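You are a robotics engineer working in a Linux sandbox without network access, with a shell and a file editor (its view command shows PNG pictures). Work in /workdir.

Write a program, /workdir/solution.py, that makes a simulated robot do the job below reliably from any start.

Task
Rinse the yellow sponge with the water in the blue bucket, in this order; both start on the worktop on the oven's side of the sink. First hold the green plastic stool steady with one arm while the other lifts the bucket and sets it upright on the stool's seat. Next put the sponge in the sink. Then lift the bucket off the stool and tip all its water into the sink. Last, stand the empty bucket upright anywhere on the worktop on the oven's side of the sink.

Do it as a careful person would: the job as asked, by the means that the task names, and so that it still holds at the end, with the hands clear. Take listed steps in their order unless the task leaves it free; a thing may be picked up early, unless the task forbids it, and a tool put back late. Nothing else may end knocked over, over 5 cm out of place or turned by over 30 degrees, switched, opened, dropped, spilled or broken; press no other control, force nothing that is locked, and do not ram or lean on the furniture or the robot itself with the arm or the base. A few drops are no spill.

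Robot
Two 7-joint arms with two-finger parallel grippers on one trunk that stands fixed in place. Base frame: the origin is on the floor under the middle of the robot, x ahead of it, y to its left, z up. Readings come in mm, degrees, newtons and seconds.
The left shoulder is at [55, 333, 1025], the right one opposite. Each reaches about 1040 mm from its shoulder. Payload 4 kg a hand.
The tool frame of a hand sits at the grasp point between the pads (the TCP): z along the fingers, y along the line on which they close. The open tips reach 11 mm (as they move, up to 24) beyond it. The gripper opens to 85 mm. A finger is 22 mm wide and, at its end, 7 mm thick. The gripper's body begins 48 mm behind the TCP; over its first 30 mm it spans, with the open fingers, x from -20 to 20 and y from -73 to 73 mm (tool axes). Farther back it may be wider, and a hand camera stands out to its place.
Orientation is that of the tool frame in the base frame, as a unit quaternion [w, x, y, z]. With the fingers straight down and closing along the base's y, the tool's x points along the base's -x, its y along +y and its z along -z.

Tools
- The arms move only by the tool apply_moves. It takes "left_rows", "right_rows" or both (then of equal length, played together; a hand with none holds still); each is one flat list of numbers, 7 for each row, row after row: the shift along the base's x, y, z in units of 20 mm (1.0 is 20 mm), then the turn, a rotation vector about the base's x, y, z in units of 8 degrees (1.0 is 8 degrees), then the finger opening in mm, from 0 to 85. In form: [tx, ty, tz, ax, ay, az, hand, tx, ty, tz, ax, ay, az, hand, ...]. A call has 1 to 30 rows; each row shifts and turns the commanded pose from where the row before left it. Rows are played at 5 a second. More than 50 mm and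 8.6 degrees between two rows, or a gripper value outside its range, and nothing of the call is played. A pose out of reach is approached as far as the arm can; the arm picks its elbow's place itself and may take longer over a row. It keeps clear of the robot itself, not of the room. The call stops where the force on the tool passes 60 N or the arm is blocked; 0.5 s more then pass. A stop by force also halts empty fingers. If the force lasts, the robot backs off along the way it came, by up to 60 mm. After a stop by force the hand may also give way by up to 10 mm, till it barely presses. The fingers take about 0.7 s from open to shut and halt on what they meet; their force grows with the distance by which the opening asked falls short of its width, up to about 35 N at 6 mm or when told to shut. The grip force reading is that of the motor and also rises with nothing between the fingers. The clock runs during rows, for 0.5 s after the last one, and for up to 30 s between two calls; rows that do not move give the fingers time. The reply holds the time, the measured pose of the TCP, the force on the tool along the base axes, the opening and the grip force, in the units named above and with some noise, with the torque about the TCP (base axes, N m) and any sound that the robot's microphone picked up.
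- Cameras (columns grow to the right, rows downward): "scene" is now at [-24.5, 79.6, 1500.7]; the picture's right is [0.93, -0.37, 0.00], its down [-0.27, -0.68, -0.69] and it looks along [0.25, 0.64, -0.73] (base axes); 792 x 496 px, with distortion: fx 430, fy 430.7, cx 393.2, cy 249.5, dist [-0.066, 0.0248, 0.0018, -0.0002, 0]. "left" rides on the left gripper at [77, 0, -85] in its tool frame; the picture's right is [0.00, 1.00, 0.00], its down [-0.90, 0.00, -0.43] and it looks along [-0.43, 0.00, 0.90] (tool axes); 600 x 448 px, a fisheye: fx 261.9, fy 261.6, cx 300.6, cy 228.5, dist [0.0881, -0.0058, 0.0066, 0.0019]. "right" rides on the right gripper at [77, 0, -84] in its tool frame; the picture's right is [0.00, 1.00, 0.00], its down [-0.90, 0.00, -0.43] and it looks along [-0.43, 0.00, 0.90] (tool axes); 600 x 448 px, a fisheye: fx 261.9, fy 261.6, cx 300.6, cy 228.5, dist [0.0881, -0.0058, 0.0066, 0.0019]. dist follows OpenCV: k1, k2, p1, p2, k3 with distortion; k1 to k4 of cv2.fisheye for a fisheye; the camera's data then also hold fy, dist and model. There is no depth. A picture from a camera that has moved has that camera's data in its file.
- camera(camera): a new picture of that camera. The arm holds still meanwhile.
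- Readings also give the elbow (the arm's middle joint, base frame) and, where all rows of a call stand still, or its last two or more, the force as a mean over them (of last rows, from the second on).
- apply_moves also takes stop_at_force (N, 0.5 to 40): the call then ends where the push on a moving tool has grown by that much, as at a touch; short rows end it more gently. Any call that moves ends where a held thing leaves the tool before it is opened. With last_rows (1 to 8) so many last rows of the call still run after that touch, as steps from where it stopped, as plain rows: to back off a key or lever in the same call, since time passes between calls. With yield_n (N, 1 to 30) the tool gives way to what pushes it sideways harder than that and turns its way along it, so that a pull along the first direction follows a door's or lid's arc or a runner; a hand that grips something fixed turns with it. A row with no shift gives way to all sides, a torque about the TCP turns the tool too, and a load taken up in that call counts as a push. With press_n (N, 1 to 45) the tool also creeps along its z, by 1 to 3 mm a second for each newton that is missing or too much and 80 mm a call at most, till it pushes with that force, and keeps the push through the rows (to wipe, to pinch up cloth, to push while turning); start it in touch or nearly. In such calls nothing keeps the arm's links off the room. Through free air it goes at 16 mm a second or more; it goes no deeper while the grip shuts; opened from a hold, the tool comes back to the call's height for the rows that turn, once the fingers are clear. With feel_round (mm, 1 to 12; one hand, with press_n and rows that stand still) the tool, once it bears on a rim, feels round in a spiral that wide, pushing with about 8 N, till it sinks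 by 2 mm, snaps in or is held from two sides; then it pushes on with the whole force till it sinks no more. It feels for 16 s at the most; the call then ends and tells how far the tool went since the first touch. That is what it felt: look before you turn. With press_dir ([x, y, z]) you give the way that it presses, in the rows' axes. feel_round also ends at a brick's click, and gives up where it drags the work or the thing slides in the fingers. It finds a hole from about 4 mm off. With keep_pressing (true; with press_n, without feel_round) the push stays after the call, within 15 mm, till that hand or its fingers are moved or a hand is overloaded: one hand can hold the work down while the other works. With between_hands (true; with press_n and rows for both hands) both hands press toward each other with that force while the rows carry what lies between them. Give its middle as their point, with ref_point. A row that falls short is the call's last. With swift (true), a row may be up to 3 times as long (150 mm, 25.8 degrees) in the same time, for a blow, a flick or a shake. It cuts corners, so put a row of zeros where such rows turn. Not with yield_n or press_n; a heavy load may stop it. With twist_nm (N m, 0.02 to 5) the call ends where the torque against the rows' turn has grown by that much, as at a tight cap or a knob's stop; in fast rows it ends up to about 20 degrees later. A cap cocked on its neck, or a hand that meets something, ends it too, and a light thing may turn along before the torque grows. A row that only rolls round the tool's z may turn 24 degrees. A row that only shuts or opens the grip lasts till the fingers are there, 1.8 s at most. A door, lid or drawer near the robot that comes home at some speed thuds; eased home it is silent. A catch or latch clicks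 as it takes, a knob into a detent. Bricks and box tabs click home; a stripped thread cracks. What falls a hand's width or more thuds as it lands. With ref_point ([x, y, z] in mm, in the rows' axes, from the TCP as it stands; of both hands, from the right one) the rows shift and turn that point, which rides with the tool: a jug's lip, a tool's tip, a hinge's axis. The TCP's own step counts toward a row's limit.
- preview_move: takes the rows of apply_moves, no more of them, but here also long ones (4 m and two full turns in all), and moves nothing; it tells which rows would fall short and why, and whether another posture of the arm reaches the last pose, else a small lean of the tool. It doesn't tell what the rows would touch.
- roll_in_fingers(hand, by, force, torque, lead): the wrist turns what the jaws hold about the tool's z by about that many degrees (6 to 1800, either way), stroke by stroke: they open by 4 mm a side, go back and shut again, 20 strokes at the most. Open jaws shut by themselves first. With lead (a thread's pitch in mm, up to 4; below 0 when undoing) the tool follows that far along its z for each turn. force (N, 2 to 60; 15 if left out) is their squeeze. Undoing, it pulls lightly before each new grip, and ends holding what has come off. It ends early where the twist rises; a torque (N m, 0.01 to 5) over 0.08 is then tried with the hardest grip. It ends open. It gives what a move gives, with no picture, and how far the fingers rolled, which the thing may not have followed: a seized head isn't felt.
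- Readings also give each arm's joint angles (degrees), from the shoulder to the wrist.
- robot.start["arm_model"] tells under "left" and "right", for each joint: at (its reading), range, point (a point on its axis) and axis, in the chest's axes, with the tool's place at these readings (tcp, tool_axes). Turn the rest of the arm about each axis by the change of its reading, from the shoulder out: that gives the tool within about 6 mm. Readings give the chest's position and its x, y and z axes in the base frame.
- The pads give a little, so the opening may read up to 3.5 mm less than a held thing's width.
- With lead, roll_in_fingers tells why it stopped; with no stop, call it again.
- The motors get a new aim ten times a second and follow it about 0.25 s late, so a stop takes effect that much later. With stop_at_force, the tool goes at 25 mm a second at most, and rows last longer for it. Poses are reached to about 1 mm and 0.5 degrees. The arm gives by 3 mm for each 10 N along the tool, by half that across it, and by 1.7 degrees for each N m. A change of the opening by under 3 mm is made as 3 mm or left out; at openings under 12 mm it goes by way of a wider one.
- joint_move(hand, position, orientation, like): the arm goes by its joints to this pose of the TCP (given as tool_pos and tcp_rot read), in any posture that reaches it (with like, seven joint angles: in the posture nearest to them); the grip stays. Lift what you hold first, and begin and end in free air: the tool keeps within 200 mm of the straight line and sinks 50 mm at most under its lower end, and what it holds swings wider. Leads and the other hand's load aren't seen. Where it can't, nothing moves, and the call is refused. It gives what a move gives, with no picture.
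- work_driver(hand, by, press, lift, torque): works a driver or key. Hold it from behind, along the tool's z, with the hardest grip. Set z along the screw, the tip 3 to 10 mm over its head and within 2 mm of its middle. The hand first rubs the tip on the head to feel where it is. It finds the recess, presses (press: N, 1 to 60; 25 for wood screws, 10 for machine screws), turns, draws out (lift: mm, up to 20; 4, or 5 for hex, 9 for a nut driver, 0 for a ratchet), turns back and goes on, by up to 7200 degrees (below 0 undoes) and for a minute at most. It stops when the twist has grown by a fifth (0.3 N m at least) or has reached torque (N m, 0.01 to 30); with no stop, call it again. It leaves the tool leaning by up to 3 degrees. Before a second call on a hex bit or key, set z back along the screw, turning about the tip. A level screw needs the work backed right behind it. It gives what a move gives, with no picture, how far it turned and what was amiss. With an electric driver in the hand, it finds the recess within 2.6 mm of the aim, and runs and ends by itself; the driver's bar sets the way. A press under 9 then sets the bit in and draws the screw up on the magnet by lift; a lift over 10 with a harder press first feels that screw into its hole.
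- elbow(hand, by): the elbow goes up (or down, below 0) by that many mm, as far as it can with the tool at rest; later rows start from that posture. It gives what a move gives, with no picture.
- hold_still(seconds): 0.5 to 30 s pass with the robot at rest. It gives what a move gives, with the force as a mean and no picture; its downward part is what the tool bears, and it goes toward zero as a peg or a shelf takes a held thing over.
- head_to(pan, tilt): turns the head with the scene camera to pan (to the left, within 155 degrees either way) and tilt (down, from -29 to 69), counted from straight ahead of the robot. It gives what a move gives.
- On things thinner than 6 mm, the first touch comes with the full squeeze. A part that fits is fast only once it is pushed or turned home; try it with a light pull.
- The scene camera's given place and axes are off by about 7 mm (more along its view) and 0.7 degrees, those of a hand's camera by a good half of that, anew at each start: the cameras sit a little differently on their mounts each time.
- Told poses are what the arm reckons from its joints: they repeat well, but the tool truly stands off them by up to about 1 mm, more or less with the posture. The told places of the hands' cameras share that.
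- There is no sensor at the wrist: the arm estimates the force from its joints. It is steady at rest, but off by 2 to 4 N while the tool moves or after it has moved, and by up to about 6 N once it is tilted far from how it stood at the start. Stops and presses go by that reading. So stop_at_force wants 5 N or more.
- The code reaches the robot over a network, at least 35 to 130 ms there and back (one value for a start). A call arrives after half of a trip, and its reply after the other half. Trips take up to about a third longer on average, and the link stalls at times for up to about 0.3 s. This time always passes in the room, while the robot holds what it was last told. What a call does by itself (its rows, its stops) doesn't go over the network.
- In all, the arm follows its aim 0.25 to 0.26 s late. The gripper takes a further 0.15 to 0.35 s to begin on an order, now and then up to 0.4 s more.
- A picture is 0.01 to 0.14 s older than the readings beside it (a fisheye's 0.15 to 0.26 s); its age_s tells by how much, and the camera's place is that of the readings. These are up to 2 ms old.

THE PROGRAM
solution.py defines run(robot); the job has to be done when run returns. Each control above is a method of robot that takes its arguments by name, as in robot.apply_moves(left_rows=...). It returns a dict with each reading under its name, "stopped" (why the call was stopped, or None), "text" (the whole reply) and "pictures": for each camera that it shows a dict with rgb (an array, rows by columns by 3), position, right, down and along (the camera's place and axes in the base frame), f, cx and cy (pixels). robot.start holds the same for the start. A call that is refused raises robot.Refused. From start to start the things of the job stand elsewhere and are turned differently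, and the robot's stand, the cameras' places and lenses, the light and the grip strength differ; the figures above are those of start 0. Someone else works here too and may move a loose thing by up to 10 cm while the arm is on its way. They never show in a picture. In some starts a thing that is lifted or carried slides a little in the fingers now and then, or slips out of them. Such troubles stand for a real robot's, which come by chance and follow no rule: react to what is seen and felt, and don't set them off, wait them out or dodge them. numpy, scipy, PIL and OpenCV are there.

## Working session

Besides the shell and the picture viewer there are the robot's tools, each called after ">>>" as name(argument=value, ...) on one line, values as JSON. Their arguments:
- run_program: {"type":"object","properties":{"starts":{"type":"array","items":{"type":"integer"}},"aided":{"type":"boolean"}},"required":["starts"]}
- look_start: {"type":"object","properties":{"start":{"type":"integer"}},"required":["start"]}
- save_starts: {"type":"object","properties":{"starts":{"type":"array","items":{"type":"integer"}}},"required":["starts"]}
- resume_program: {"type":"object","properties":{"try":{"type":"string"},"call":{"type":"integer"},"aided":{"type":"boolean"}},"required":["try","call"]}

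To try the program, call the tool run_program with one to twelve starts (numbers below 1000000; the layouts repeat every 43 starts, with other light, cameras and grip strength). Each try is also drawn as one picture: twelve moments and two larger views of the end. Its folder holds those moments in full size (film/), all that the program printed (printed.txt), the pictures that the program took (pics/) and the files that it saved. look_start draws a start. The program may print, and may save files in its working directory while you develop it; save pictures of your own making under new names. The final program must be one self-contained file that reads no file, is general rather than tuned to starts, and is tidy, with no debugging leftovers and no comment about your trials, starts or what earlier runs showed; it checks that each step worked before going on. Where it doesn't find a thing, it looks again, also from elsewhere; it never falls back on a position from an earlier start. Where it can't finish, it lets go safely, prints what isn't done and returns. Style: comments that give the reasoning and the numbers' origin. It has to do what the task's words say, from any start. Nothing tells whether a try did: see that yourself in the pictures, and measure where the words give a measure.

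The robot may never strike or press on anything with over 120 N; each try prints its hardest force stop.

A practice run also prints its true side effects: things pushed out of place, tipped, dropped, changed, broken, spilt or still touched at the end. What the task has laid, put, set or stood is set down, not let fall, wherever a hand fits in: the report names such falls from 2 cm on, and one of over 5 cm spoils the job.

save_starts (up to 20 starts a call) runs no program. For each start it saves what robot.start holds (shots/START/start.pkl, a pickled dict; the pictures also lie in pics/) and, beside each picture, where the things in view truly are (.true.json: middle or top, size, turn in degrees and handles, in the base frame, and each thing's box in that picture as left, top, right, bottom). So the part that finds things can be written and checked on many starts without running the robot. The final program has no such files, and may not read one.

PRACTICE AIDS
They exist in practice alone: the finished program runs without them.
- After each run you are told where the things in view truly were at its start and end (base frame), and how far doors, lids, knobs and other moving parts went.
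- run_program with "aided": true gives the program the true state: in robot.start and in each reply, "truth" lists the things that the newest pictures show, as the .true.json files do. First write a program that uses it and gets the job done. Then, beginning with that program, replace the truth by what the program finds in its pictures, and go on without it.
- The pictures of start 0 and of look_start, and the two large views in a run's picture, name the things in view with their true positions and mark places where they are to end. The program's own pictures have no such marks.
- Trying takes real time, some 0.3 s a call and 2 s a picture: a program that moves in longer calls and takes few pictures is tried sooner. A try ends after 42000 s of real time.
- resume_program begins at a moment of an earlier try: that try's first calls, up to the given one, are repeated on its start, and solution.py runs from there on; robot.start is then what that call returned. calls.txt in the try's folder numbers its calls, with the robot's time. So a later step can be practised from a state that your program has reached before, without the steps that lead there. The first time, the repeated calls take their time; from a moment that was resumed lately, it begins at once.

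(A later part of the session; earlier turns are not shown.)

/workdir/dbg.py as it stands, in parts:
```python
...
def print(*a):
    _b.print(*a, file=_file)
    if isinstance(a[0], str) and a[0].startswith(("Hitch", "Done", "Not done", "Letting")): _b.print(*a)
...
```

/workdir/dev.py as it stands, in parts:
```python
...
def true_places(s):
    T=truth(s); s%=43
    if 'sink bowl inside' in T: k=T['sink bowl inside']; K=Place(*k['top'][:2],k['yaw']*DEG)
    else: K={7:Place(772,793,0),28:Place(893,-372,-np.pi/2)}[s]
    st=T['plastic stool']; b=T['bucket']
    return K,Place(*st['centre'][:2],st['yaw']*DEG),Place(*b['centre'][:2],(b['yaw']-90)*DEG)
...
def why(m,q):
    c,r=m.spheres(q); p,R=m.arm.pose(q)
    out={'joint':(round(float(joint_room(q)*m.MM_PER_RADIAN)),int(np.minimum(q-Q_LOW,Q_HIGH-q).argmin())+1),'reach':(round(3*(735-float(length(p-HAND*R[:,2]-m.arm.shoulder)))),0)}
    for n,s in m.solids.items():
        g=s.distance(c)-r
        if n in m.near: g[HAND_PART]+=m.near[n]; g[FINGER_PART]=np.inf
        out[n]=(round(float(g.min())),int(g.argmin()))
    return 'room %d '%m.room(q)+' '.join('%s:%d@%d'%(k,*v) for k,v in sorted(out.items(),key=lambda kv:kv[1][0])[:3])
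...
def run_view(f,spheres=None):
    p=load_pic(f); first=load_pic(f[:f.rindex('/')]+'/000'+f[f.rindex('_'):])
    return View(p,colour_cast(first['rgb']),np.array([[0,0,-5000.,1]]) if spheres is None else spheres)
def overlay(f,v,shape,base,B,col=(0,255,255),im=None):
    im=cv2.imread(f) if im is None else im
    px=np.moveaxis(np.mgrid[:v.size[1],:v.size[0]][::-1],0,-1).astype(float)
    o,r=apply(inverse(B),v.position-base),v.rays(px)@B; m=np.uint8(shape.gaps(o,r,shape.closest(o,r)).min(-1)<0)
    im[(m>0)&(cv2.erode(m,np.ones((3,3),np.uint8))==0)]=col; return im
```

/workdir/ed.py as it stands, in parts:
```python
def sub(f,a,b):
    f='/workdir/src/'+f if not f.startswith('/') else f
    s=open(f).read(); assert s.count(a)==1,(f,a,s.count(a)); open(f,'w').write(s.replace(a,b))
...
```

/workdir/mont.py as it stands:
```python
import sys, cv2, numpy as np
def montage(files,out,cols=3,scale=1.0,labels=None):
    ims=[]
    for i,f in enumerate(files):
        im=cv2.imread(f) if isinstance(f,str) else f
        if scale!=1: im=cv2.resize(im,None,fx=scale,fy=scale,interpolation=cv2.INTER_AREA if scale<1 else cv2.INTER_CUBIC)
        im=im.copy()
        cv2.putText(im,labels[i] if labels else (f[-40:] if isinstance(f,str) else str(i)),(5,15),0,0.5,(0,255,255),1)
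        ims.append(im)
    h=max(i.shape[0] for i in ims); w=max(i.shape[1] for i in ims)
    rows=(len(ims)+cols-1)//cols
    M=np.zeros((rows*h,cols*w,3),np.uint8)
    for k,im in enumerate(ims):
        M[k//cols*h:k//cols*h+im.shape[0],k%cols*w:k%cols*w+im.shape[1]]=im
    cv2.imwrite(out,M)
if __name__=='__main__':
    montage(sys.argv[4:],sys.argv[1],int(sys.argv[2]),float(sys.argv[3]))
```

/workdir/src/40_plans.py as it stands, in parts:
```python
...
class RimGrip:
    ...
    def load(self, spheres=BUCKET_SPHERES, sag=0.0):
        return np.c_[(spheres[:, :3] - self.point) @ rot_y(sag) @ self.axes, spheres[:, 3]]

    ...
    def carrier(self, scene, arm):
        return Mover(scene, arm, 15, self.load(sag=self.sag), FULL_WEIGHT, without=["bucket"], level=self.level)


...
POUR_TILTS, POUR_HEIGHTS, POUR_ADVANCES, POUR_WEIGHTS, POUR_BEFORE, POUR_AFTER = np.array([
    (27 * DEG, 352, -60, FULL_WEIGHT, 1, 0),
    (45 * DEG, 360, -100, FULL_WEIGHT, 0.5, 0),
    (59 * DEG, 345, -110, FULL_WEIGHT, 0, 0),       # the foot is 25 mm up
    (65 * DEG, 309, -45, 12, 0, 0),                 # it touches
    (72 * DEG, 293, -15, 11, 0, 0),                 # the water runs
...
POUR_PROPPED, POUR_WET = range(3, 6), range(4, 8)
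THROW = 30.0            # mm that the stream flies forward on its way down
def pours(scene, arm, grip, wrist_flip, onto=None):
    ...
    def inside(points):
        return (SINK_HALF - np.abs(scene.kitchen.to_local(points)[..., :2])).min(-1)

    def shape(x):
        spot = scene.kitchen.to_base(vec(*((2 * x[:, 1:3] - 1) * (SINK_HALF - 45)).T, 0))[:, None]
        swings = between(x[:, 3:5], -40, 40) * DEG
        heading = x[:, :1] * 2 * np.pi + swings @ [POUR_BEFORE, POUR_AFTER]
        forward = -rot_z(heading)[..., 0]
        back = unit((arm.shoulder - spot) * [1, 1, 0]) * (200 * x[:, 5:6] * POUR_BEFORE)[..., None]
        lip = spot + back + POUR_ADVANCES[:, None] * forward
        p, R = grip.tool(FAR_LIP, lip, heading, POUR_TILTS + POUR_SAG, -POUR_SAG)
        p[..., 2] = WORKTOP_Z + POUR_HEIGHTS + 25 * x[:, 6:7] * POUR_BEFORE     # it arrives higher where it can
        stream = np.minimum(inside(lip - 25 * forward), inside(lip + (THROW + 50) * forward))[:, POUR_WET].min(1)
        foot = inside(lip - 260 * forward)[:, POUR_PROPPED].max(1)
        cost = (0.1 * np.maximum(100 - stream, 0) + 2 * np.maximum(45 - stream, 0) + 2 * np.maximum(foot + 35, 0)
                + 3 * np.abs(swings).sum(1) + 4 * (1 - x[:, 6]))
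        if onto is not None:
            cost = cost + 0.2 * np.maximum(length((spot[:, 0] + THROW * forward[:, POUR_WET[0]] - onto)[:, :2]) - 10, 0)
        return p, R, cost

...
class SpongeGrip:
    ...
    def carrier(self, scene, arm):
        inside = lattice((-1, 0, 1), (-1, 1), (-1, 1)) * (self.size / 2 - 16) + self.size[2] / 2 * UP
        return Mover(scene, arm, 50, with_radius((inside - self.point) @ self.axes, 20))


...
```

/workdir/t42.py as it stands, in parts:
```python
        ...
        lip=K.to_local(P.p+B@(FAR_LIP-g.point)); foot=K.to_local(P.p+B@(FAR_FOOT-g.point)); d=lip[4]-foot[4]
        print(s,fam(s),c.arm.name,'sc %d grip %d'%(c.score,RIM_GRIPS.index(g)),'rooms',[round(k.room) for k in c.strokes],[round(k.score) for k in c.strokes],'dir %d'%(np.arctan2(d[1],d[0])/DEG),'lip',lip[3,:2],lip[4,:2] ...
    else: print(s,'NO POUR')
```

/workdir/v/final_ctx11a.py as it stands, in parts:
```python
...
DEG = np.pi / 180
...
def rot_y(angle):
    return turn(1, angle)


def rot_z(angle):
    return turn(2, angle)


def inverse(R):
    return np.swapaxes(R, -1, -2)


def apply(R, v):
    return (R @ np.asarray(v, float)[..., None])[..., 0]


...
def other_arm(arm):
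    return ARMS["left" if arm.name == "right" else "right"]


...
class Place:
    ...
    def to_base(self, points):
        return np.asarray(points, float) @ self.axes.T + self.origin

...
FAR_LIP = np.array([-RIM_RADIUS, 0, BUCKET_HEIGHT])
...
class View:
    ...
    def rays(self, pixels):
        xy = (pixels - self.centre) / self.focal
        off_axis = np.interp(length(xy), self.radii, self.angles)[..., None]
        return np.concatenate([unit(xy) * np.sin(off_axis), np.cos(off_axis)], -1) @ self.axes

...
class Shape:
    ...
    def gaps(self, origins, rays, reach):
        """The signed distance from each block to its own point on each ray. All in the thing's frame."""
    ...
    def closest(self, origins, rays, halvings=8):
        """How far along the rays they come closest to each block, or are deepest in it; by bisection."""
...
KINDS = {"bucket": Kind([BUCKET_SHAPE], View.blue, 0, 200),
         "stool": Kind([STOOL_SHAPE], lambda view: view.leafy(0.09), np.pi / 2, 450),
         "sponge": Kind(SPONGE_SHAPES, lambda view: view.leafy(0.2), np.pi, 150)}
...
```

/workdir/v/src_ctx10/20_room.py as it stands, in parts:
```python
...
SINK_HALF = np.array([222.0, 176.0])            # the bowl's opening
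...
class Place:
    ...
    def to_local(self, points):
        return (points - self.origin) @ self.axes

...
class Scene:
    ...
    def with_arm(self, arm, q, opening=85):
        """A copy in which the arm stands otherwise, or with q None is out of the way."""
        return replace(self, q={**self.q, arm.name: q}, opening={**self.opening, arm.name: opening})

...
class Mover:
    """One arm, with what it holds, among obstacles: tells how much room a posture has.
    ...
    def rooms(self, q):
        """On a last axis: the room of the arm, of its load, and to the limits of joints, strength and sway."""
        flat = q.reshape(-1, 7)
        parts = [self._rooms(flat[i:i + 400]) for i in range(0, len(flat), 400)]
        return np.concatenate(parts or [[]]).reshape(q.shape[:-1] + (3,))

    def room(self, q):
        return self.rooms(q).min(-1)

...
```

View /workdir/v/s278.png

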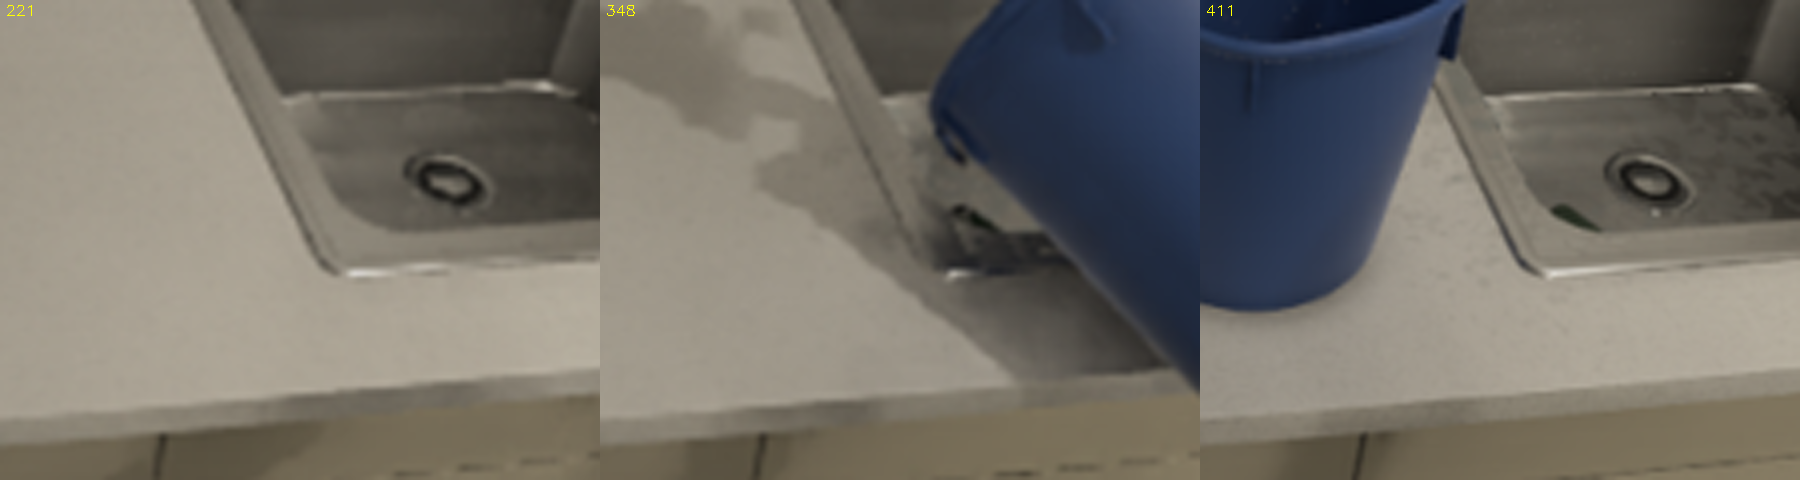

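```bash
cd /workdir && export OMP_NUM_THREADS=1 && grep -n "class View" -A48 src/60_sight.py | grep -n "def " ; cat > t43.py <<'EOF'
from dev import *
import sys,re
from mont import montage
ims=[];labs=[]
for d in sorted(glob.glob('runs/03[46]_*')):
    s=int(d.split('start')[1]); F=sorted(glob.glob(d+'/film/11_*'))
    if not F: continue
    v=run_view(sorted(glob.glob(d+'/pics/*_scene.png'))[-1]); K=true_places(s%43)[0]
    x,y=np.meshgrid(np.arange(-400,400,2.5),np.arange(200,-330,-2.5))
    px=v.pixels(K.to_base(np.stack([x,y,0*x+910],-1)))
    px=px[0] if isinstance(px,tuple) else px
    im=cv2.remap(cv2.imread(F[0]),px[...,0].astype('f4'),px[...,1].astype('f4'),cv2.INTER_CUBIC).astype('f4')
    bl=cv2.GaussianBlur(im,(0,0),5); ims.append(np.clip(bl+5*(cv2.GaussianBlur(im,(0,0),0.8)-bl),0,255).astype('u1')); labs.append('%d L%d'%(s,s%43))
montage(ims,'v/spl.png',5,1,labs)
EOF
sed -n '/class View/,/def __init__/p' src/60_sight.py; python3 t43.py
```

```text
4:21-    def __init__(self, picture, cast, robot_spheres):
27:44-    def _covered(self, spheres):
37:54-    def project(self, points):
44:61-    def rays(self, pixels):
49:66-    def sample(self, image, points):
class View:
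    """A picture with its camera's geometry, its colours freed of the cast."""

    def __init__(self, picture, cast, robot_spheres):Traceback (most recent call last):
  File "/workdir/t43.py", line 10, in <module>
    px=v.pixels(K.to_base(np.stack([x,y,0*x+910],-1)))
       ^^^^^^^^
AttributeError: 'View' object has no attribute 'pixels'
```

```bash
cd /workdir && export OMP_NUM_THREADS=1 && sed -i 's/v.pixels/v.project/' t43.py && python3 t43.py
```

```text
(no output)
```

View /workdir/v/spl.png

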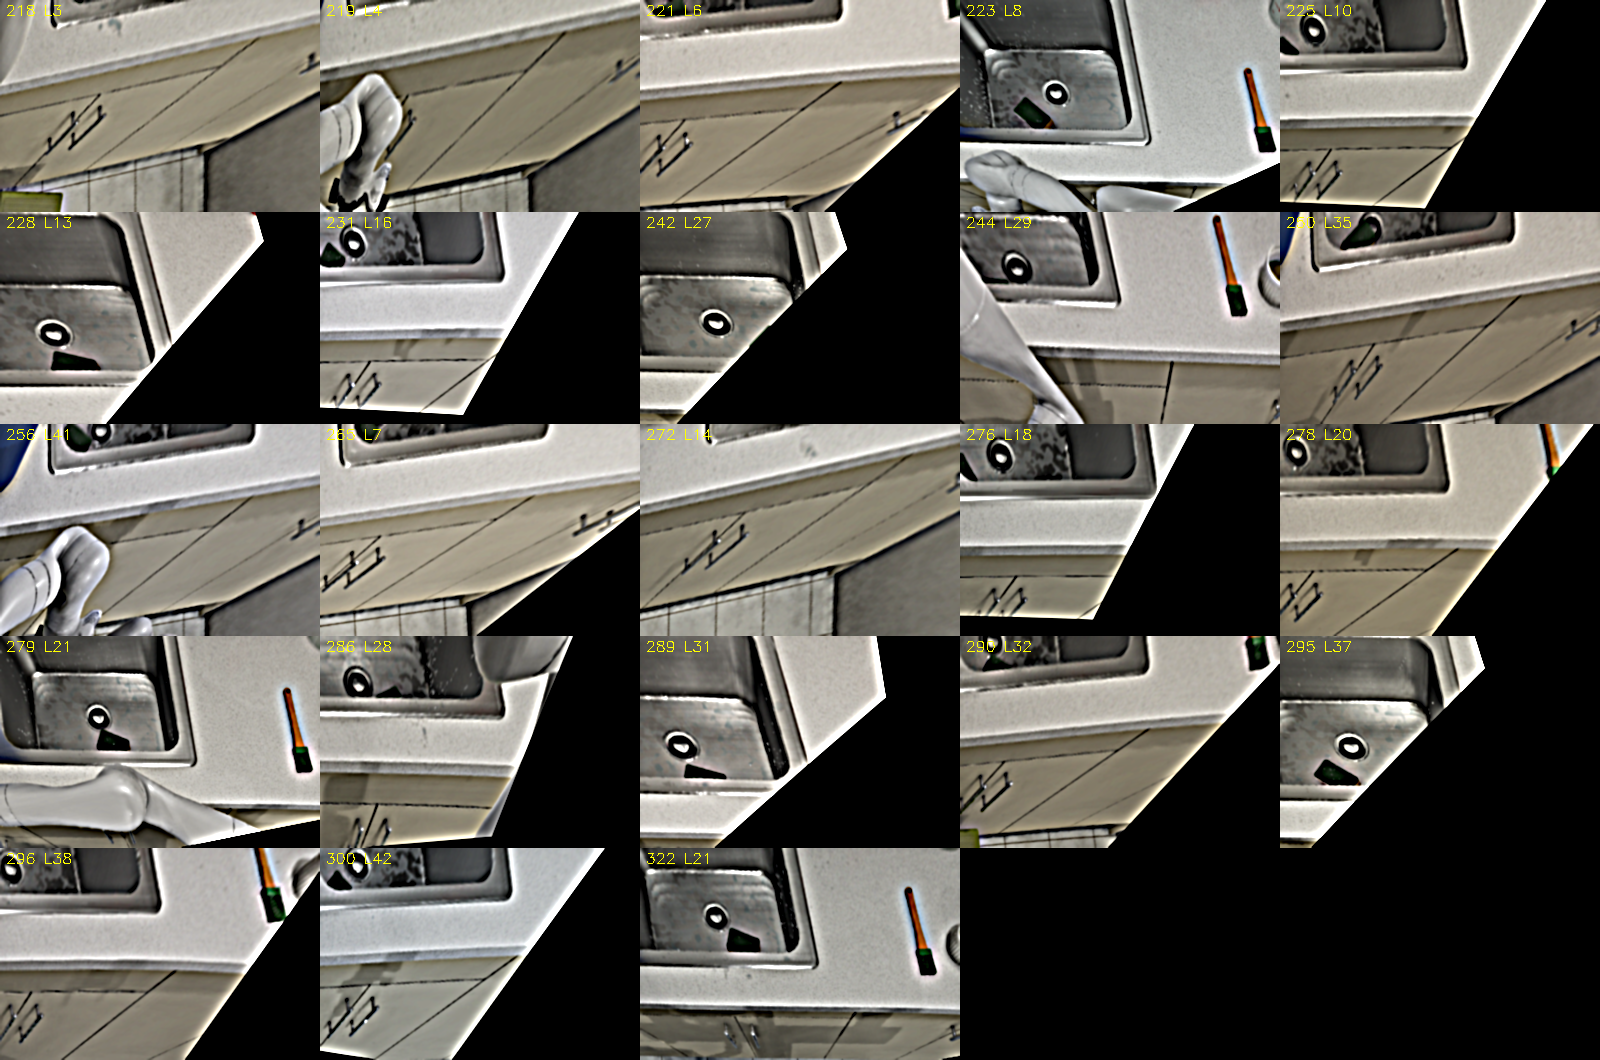

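```bash
cd /workdir && export OMP_NUM_THREADS=1 && sed -i 's/cv2.remap(cv2.imread(F\[0\])/cv2.remap(cv2.resize(cv2.imread(F[0]),(792,496),interpolation=cv2.INTER_CUBIC)/' t43.py && python3 t43.py
```

```text
(no output)
```

View /workdir/v/spl.png

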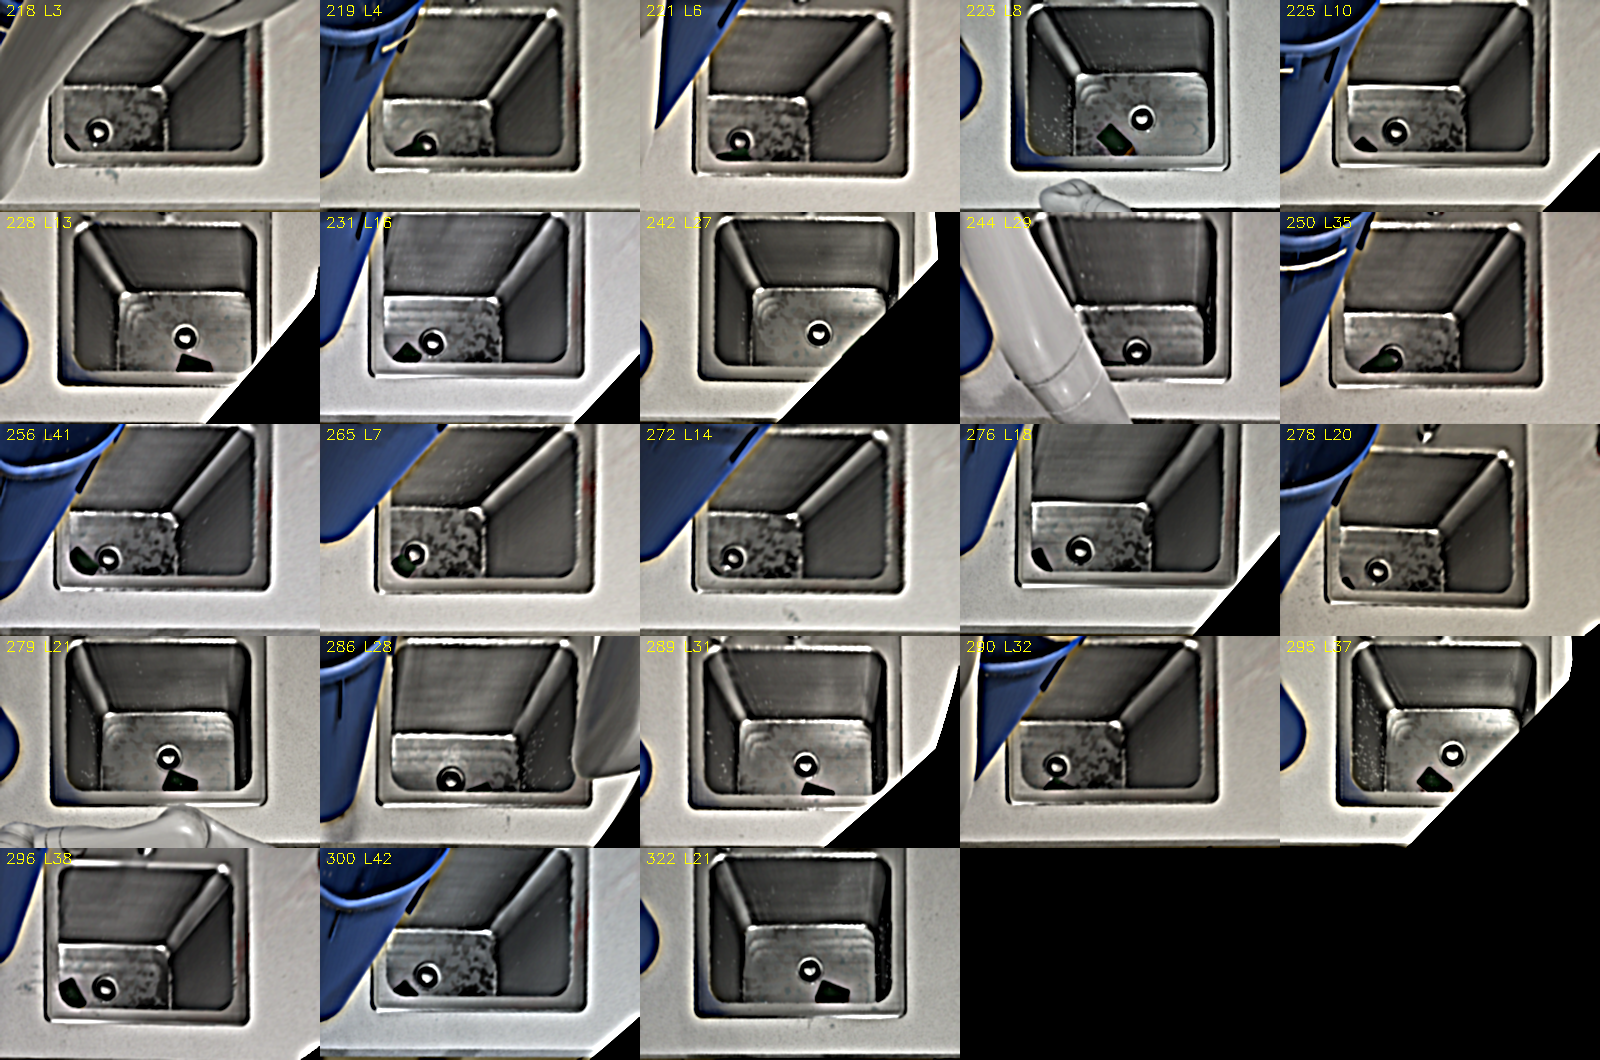

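```bash
cd /workdir && export OMP_NUM_THREADS=1 && cat > t44.py <<'EOF'
from dev import *
import sys
from scipy.optimize import least_squares
from mont import montage
ims=[];labs=[]
for d in sorted(glob.glob('runs/03[46]_*')):
    s=int(d.split('start')[1])
    if not glob.glob(d+'/film/11_*'): continue
    C=[l.split() for l in open(d+'/calls.txt') if l[0].isdigit()]
    waits=[(float(a[1]),float(b[1])) for a,b in zip(C,C[1:]) if a[3]==b[3]=='hold_still' and 2.5<float(b[1])-float(a[1])<4]
    for F in sorted(glob.glob(d+'/film/*')):
        t=float(F.split('_')[-1][:-5])
        if not any(a-1.6<=t<=b+.6 for a,b in waits): continue
        v=run_view(sorted(glob.glob(d+'/pics/*_scene.png'))[-1]); K=true_places(s%43)[0]
        im=cv2.resize(cv2.imread(F),(792,496),interpolation=cv2.INTER_CUBIC); f=im.astype(float)
        m=np.uint8((f[...,0]>1.35*f[...,2]+4)); n,lab,st,_=cv2.connectedComponentsWithStats(m); m=np.uint8(lab==1+st[1:,4].argmax())
        c=max(cv2.findContours(m,cv2.RETR_EXTERNAL,cv2.CHAIN_APPROX_NONE)[0],key=len)[:,0]
        h=cv2.convexHull(c); c=np.array([p for p in c if cv2.pointPolygonTest(h,(float(p[0]),float(p[1])),True)<3],float)
        shape=KINDS['bucket'].shapes[0]; rays=v.rays(c)
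        def pose(x):
            B=K.axes@rot_z(x[3]*DEG+np.pi)@rot_y(-x[4]*DEG); return K.to_base(x[:3])-B@FAR_LIP,B
        def res(x):
            base,B=pose(x); o,r=apply(inverse(B),v.position-base),rays@B
            return shape.gaps(o,r,shape.closest(o,r)).min(-1)
        R=min((least_squares(res,[-100,-90,950,a,75],loss='soft_l1',f_scale=2) for a in (0,60,110,150)),key=lambda r:r.cost)
        print(s,t,[(round(a),round(b)) for a,b in waits],'lip,dir,tilt',R.x,'rms %.1f'%np.sqrt(np.mean(R.fun**2)))
        im=overlay(None,v,shape,*pose(R.x),im=im); u=np.clip(c.mean(0),[130,130],[660,366]).astype(int); ims.append(im[u[1]-130:u[1]+130,u[0]-130:u[0]+130]); labs.append(str(s))
montage(ims,'v/lips.png',5,1.2,labs)
EOF
python3 t44.py
```

```text
218 307.0 [(272, 275), (275, 278), (278, 281), (281, 284), (287, 290), (290, 293), (293, 296), (296, 300), (302, 305), (308, 311)] lip,dir,tilt [-130. -121.  944.   81.  111.] rms 3.6
221 372.0 [(354, 358), (358, 361), (363, 366), (366, 369), (369, 372), (375, 378), (382, 384)] lip,dir,tilt [ -20. -104.  916.  132.   80.] rms 2.8
225 340.0 [(331, 334), (337, 340), (340, 343), (345, 348), (352, 355)] lip,dir,tilt [-127. -114.  932.  100.   82.] rms 5.2
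231 309.0 [(286, 289), (289, 292), (294, 298), (298, 301), (303, 306), (310, 313)] lip,dir,tilt [-115. -117.  952.   92.  107.] rms 4.0
244 354.0 [(316, 319), (319, 322), (322, 325), (325, 328), (328, 331), (331, 335), (337, 340), (340, 343), (346, 349), (354, 358)] lip,dir,tilt [-109. -121.  965.  -26.   89.] rms 7.8
250 345.0 [(323, 326), (329, 332), (332, 335), (335, 338), (340, 343), (347, 350)] lip,dir,tilt [-125. -101.  932.  128.  103.] rms 4.3
265 339.0 [(327, 330), (330, 334), (336, 339), (339, 342), (345, 348), (351, 354)] lip,dir,tilt [-80. -76. 912. 103.  82.] rms 2.8
272 352.0 [(328, 332), (332, 334), (334, 338), (340, 343), (343, 346), (349, 352), (356, 359)] lip,dir,tilt [-68. -75. 902. 115.  97.] rms 4.9
276 334.0 [(303, 306), (306, 310), (310, 313), (313, 316), (319, 322), (322, 325), (325, 328), (331, 334), (336, 339)] lip,dir,tilt [-145. -106.  964.   93.   91.] rms 6.1
278 348.0 [(342, 345), (345, 348), (351, 354), (354, 357), (357, 360), (362, 366), (369, 372)] lip,dir,tilt [-151. -106.  916.  108.   75.] rms 2.1
286 428.0 [(430, 433), (433, 436), (439, 442), (442, 445), (447, 450), (450, 453), (456, 459)] lip,dir,tilt [-254. -805. 1515.  797.  382.] rms 0.0
289 367.0 [(349, 352), (352, 355), (355, 358), (360, 364), (364, 367), (367, 370), (372, 376), (378, 381)] lip,dir,tilt [  37. -232. 1180.   36.  -88.] rms 14.5
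296 318.0 [(291, 294), (294, 297), (297, 300), (302, 306), (306, 309), (312, 315), (319, 322)] lip,dir,tilt [-314. -112. 1101.  133.   60.] rms 15.1
300 351.0 [(337, 340), (340, 343), (343, 346), (348, 352), (352, 355), (355, 358), (358, 361), (364, 367), (370, 373)] lip,dir,tilt [-121.  -63.  918.  113.   82.] rms 4.5
```

View /workdir/v/lips.png

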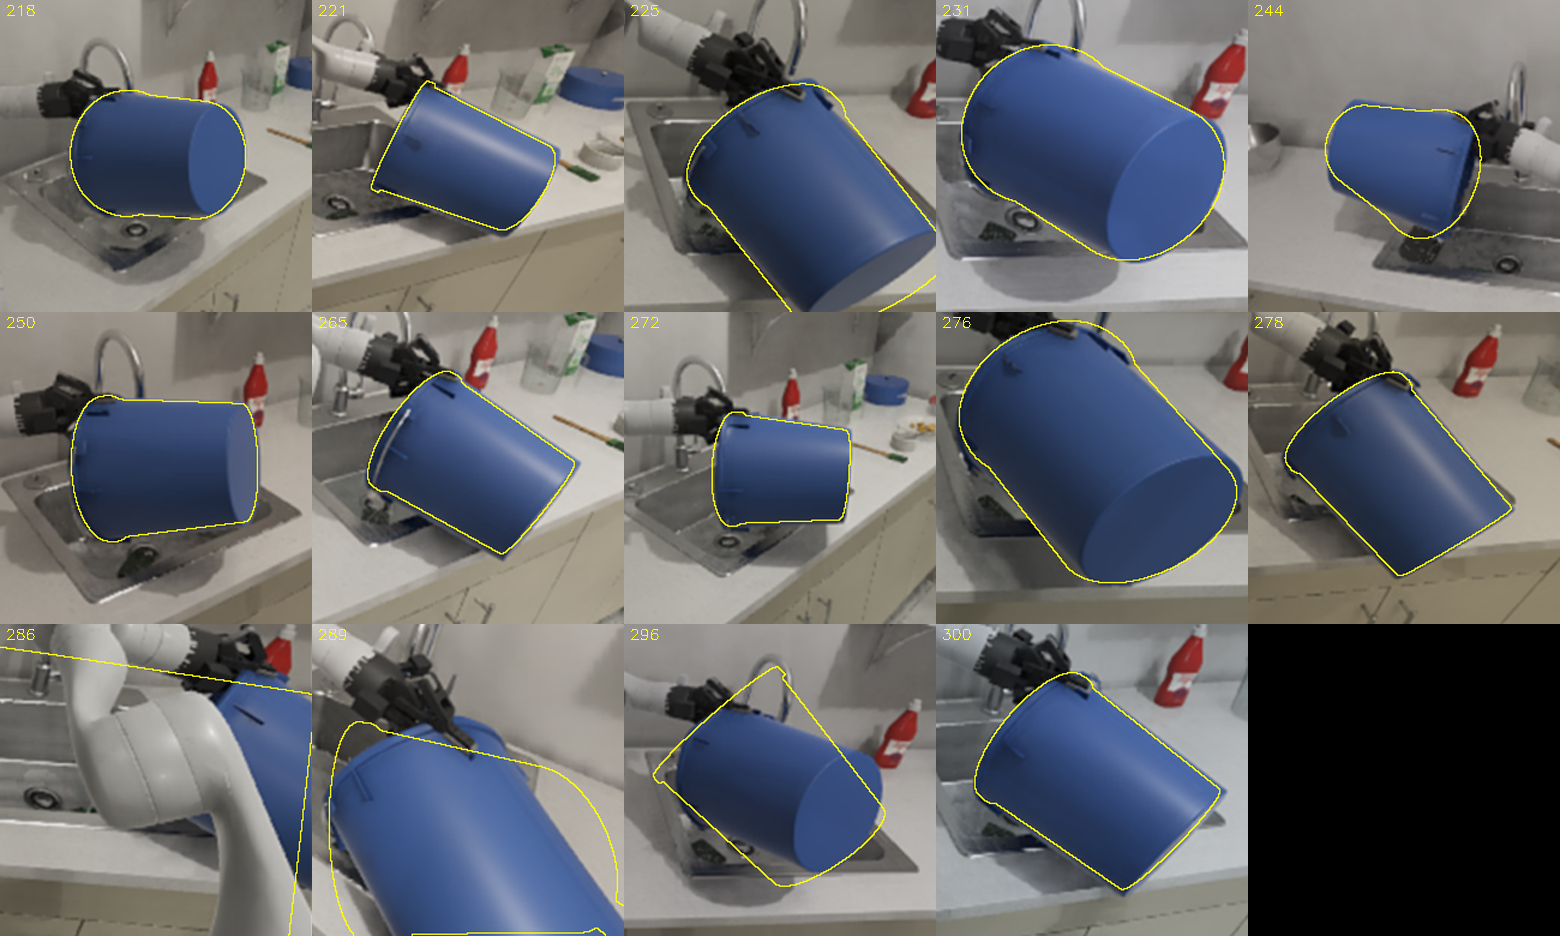

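```bash
cd /workdir && export OMP_NUM_THREADS=1 && grep -n "^SINK_HALF" src/*.py; python3 - <<'EOF'
from ed import *
sub('40_plans.py','''        foot = inside(lip - 260 * forward)[:, POUR_PROPPED].max(1)
        cost = (0.1 * np.maximum(100 - stream, 0) + 2 * np.maximum(45 - stream, 0) + 2 * np.maximum(foot + 35, 0)
                + 3 * np.abs(swings).sum(1) + 4 * (1 - x[:, 6]))
''','''        foot = inside(lip - 260 * forward)[:, POUR_PROPPED].max(1)
        # The tap keeps the stream near the sink's front; in a corner, more of its spray would fly out.
        aside = np.abs(scene.kitchen.to_local(lip + THROW * forward)[:, POUR_WET, 0]).max(1)
        cost = (0.1 * np.maximum(100 - stream, 0) + 2 * np.maximum(45 - stream, 0) + 2 * np.maximum(foot + 35, 0)
                + 0.3 * np.maximum(aside - SINK_HALF[0] / 2, 0) + 3 * np.abs(swings).sum(1) + 4 * (1 - x[:, 6]))
''')
s=open('t42.py').read()
s=s.replace("flush=True); break","flush=True)\n        if P.room<30:\n            al=sc.with_arm(other_arm(c.arm),None); load=np.concatenate([g.load(),g.load(sag=-8*DEG)])\n            ms=[g.carrier(al,c.arm)]+[Mover(al,c.arm,15,load,w,without=['bucket'],near={'counter':0}) for w in POUR_WEIGHTS[1:]]\n            k=int(np.argmin([m.room(q) for m,q in zip(ms,P.q)])); print('      stage',k,ms[k].rooms(P.q[k]),why(ms[k],P.q[k]))\n        break")
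open('t42.py','w').write(s)
EOF
(timeout 570 python3 t42.py 20 9 10 16 18 0 3 7 14 31 2 29 > /tmp/a.txt &  timeout 570 python3 t42.py 42 23 24 35 38 6 11 12 32 15 28 > /tmp/b.txt; wait); cat /tmp/a.txt /tmp/b.txt; sed -n '/^class Mover/,$p' src/20_room.py
```

```text
src/20_room.py:8:SINK_HALF = np.array([222.0, 176.0])            # the bowl's opening
20 D left sc 3 grip 0 rooms [40, 17, 40] [39, 1, 39] dir 112 lip [-102. -135.] [-113. -108.] [-125.  -80.] [-126.  -80.] foot [ -13. -352.] aim [-125.  -78.] sh [-763. -517.] 19s
      stage 7 [122.  17.  78.] room 17 kitchen:17@95 reach:41@0 counter:51@104
9 D left sc 15 grip 6 rooms [40, 40, 40] [34, 30, 39] dir 118 lip [ -26. -135.] [ -41. -108.] [-55. -82.] [-52. -81.] foot [  86. -340.] aim [-56. -81.] sh [-663. -518.] 26s
10 D left sc 12 grip 6 rooms [36, 39, 40] [28, 30, 38] dir 106 lip [ -17. -135.] [ -26. -106.] [-34. -78.] [-34. -78.] foot [  51. -360.] aim [-35. -76.] sh [-663. -518.] 26s
16 D left sc 16 grip 0 rooms [40, 32, 40] [38, 21, 39] dir 118 lip [  -1. -135.] [ -16. -109.] [-30. -83.] [-30. -83.] foot [ 111. -341.] aim [-31. -81.] sh [-663. -518.] 20s
18 D left sc 14 grip 6 rooms [40, 40, 40] [36, 29, 39] dir 120 lip [ -54. -135.] [ -69. -109.] [-84. -83.] [-79. -81.] foot [  64. -338.] aim [-85. -82.] sh [-663. -518.] 27s
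0 A left sc 25 grip 0 rooms [40, 40, 40] [39, 30, 38] dir 96 lip [ -86. -133.] [ -90. -103.] [-93. -73.] [-93. -73.] foot [ -59. -366.] aim [-93. -72.] sh [-562. -463.] 5s
3 A left sc 21 grip 0 rooms [40, 38, 40] [31, 28, 38] dir 89 lip [ -85. -136.] [ -84. -106.] [-84. -76.] [-87. -77.] foot [ -87. -371.] aim [-84. -75.] sh [-612. -463.] 24s
7 A left sc 17 grip 0 rooms [40, 30, 40] [39, 19, 39] dir 108 lip [ -19. -135.] [ -28. -107.] [-37. -78.] [-39. -79.] foot [  54. -358.] aim [-38. -77.] sh [-712. -463.] 19s
14 A left sc 14 grip 6 rooms [40, 40, 40] [38, 29, 39] dir 85 lip [-108. -135.] [-106. -105.] [-103.  -75.] [-106.  -75.] foot [-125. -369.] aim [-103.  -73.] sh [-712. -463.] 21s
31 B left sc 27 grip 0 rooms [40, 40, 40] [39, 33, 40] dir 145 lip [  57. -131.] [  32. -114.] [  7. -97.] [  9. -94.] foot [ 249. -264.] aim [  6. -96.] sh [-152. -583.] 28s
2 C right sc 29 grip 1 rooms [40, 40, 40] [39, 35, 40] dir -13 lip [-150.  -67.] [-120.  -74.] [-91. -81.] [-91. -75.] foot [-377.  -12.] aim [-90. -81.] sh [-292. -683.] 9s
29 E right sc 33 grip 1 rooms [40, 40, 40] [38, 38, 39] dir 14 lip [-142.  -84.] [-113.  -76.] [-84. -68.] [-84. -68.] foot [-369. -144.] aim [-83. -68.] sh [  68. -563.] 5s
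42 D left sc 3 grip 0 rooms [29, 26, 40] [6, 4, 40] dir 116 lip [-114. -136.] [-127. -109.] [-140.  -82.] [-140.  -82.] foot [ -10. -346.] aim [-141.  -80.] sh [-763. -517.] 18s
      stage 7 [120.  26.  85.] room 26 kitchen:26@95 reach:44@0 counter:45@104
23 D left sc 15 grip 6 rooms [34, 40, 40] [33, 30, 39] dir 112 lip [   4. -136.] [  -7. -108.] [-18. -80.] [-18. -80.] foot [  93. -353.] aim [-19. -79.] sh [-663. -518.] 22s
24 D left sc -5 grip 7 rooms [40, 21, 40] [39, 2, 40] dir -37 lip [-182.  -47.] [-158.  -65.] [-134.  -83.] [-134.  -83.] foot [-368.   96.] aim [-133.  -84.] sh [-763. -517.] 19s
      stage 7 [147.  21.  84.] room 21 kitchen:21@109 reach:49@0 counter:50@41
35 D left sc 3 grip 0 rooms [40, 22, 40] [39, 1, 40] dir 113 lip [-111. -136.] [-123. -108.] [-135.  -81.] [-137.  -81.] foot [ -17. -350.] aim [-136.  -79.] sh [-713. -567.] 19s
      stage 7 [142.  22.  82.] room 22 kitchen:22@95 reach:39@0 counter:47@104
38 D left sc 19 grip 0 rooms [40, 31, 40] [32, 22, 39] dir 114 lip [  -2. -136.] [ -15. -108.] [-27. -81.] [-28. -81.] foot [  95. -349.] aim [-28. -80.] sh [-663. -518.] 18s
6 A left sc 18 grip 0 rooms [40, 35, 40] [28, 26, 39] dir 123 lip [  17. -135.] [   1. -110.] [-16. -85.] [-16. -85.] foot [ 147. -331.] aim [-17. -84.] sh [-612. -513.] 25s
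11 A left sc 0 grip 0 rooms [40, 21, 40] [38, -4, 39] dir 109 lip [-113. -136.] [-123. -107.] [-133.  -79.] [-136.  -80.] foot [ -34. -356.] aim [-134.  -78.] sh [-762. -513.] 18s
      stage 7 [121.  21. 112.] room 21 kitchen:21@95 counter:47@104 reach:102@0
12 A left sc 25 grip 0 rooms [40, 40, 40] [38, 31, 39] dir 117 lip [ -44. -135.] [ -58. -108.] [-72. -81.] [-68. -80.] foot [  63. -343.] aim [-72. -80.] sh [-612. -463.] 23s
32 A left sc 21 grip 0 rooms [40, 40, 40] [28, 31, 39] dir 103 lip [ -64. -133.] [ -71. -104.] [-78. -75.] [-76. -75.] foot [ -11. -362.] aim [-78. -73.] sh [-562. -463.] 28s
15 B left sc 23 grip 1 rooms [40, 40, 40] [27, 35, 39] dir 23 lip [-145.  -97.] [-118.  -85.] [-90. -73.] [-89. -76.] foot [-361. -189.] aim [-89. -72.] sh [  -2. -633.] 28s
28 C right sc -2 grip 6 rooms [10, 40, 40] [9, 29, 34] dir 136 lip [ 113. -133.] [  91. -113.] [ 69. -92.] [ 66. -97.] foot [ 284. -293.] aim [ 68. -91.] sh [ -42. -833.] 21s
class Mover:
    """One arm, with what it holds, among obstacles: tells how much room a posture has.

    load: spheres in the tool frame, of a weight in N. without: solids left out. near: solids that the
    fingers and the load may touch, each with the mm by which the rest of the hand may come closer
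    than to others. level: the direction in the tool frame that has to keep pointing up.
    """
    MM_PER_RADIAN = 5 / DEG             # a joint 6 degrees from its end counts like 30 mm of room,
    MM_PER_NM = 20                      # and so do 1.5 N m of strength over the 1 that moving takes
    LEVEL_SLACK = 15 * DEG              # which leaves the load 8 degrees of sway at 35 mm of room

    def __init__(self, scene, arm, opening, load=None, weight=0.0, without=(), near=None, level=None):
        self.arm, self.opening, self.load, self.weight = arm, opening, load, weight
        self.near, self.level = near or {}, level
        self.solids = {name: solid for name, solid in scene.solids(arm).items() if name not in without}
        self.base = arm_base(arm)

    def rooms(self, q):
        """On a last axis: the room of the arm, of its load, and to the limits of joints, strength and sway."""
        flat = q.reshape(-1, 7)
        parts = [self._rooms(flat[i:i + 400]) for i in range(0, len(flat), 400)]
        return np.concatenate(parts or [[]]).reshape(q.shape[:-1] + (3,))

    def room(self, q):
        return self.rooms(q).min(-1)

    def spheres(self, q):
        centres, radii = self.arm.spheres(q, self.opening)
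        if self.load is None:
            return centres, radii
        # Heights are known much better than places, so a load may pass 15 mm lower.
        p, R = self.arm.pose(q)
        load = p[..., None, :] + self.load[:, :3] @ inverse(R) + 15 * UP
        return np.concatenate([centres, load], -2), np.r_[radii, self.load[:, 3]]

    def swept(self, path):
        """Spheres round the space that the arm and its load take at these postures."""
        centres, radii = self.spheres(np.array(path))
        return np.c_[centres.reshape(-1, 3), np.tile(radii, len(path))]

    def _rooms(self, q):
        centres, radii = self.spheres(q)
        gaps = np.full(centres.shape[:2], 1e4)
        gaps[:, 6:] = self.base.distance(centres[:, 6:])
        for name, solid in self.solids.items():
            distances = solid.distance(centres)
            if name in self.near:
                distances[:, HAND_PART] += self.near[name]
                distances[:, FINGER_PART.start:] = 1e4
            np.minimum(gaps, distances, out=gaps)
        # The hand against its own upper arm, and the load against the forearm too.
        for own, first in ((slice(0, 5), HAND_PART.start + 1), (slice(5, 11), FINGER_PART.stop)):
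            distances = length(centres[:, own, None] - centres[:, None, first:]) - radii[own, None]
            gaps[:, first:] = np.minimum(gaps[:, first:], distances.min(1))
        arm_gaps, load_gaps = np.split(gaps - radii, [FINGER_PART.stop], 1)
        play = joint_room(q) * self.MM_PER_RADIAN
        if self.weight:
            play = np.minimum(play, (SHOULDER_STRENGTH - 1 - self.arm.strain(q, self.weight)) * self.MM_PER_NM)
        if self.level is not None:
            sway = np.arccos(np.clip(self.arm.pose(q)[1][:, 2] @ self.level, -1, 1))
            # A nearly straight wrist would have to spin to keep the load level, so that counts as a limit too.
            play = np.minimum(play, np.minimum(self.LEVEL_SLACK - sway, 0.4 * np.abs(q[:, 5]) + 2 * DEG)
                              * self.MM_PER_RADIAN)
        return np.c_[arm_gaps.min(1), load_gaps.min(1, initial=1e4), play]

    def levelled(self, q):
        """The postures with the wrist bent so that the load hangs as it should."""
        if self.level is None:
            return q
        R = self.arm.pose(q)[1]
        up = apply(R, self.level)
        back = unit(np.cross(up, UP)) * np.arccos(np.clip(up[..., 2:], -1, 1))
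        return self.arm.with_tool_axes(q, Rotation.from_rotvec(back).as_matrix() @ R)
```

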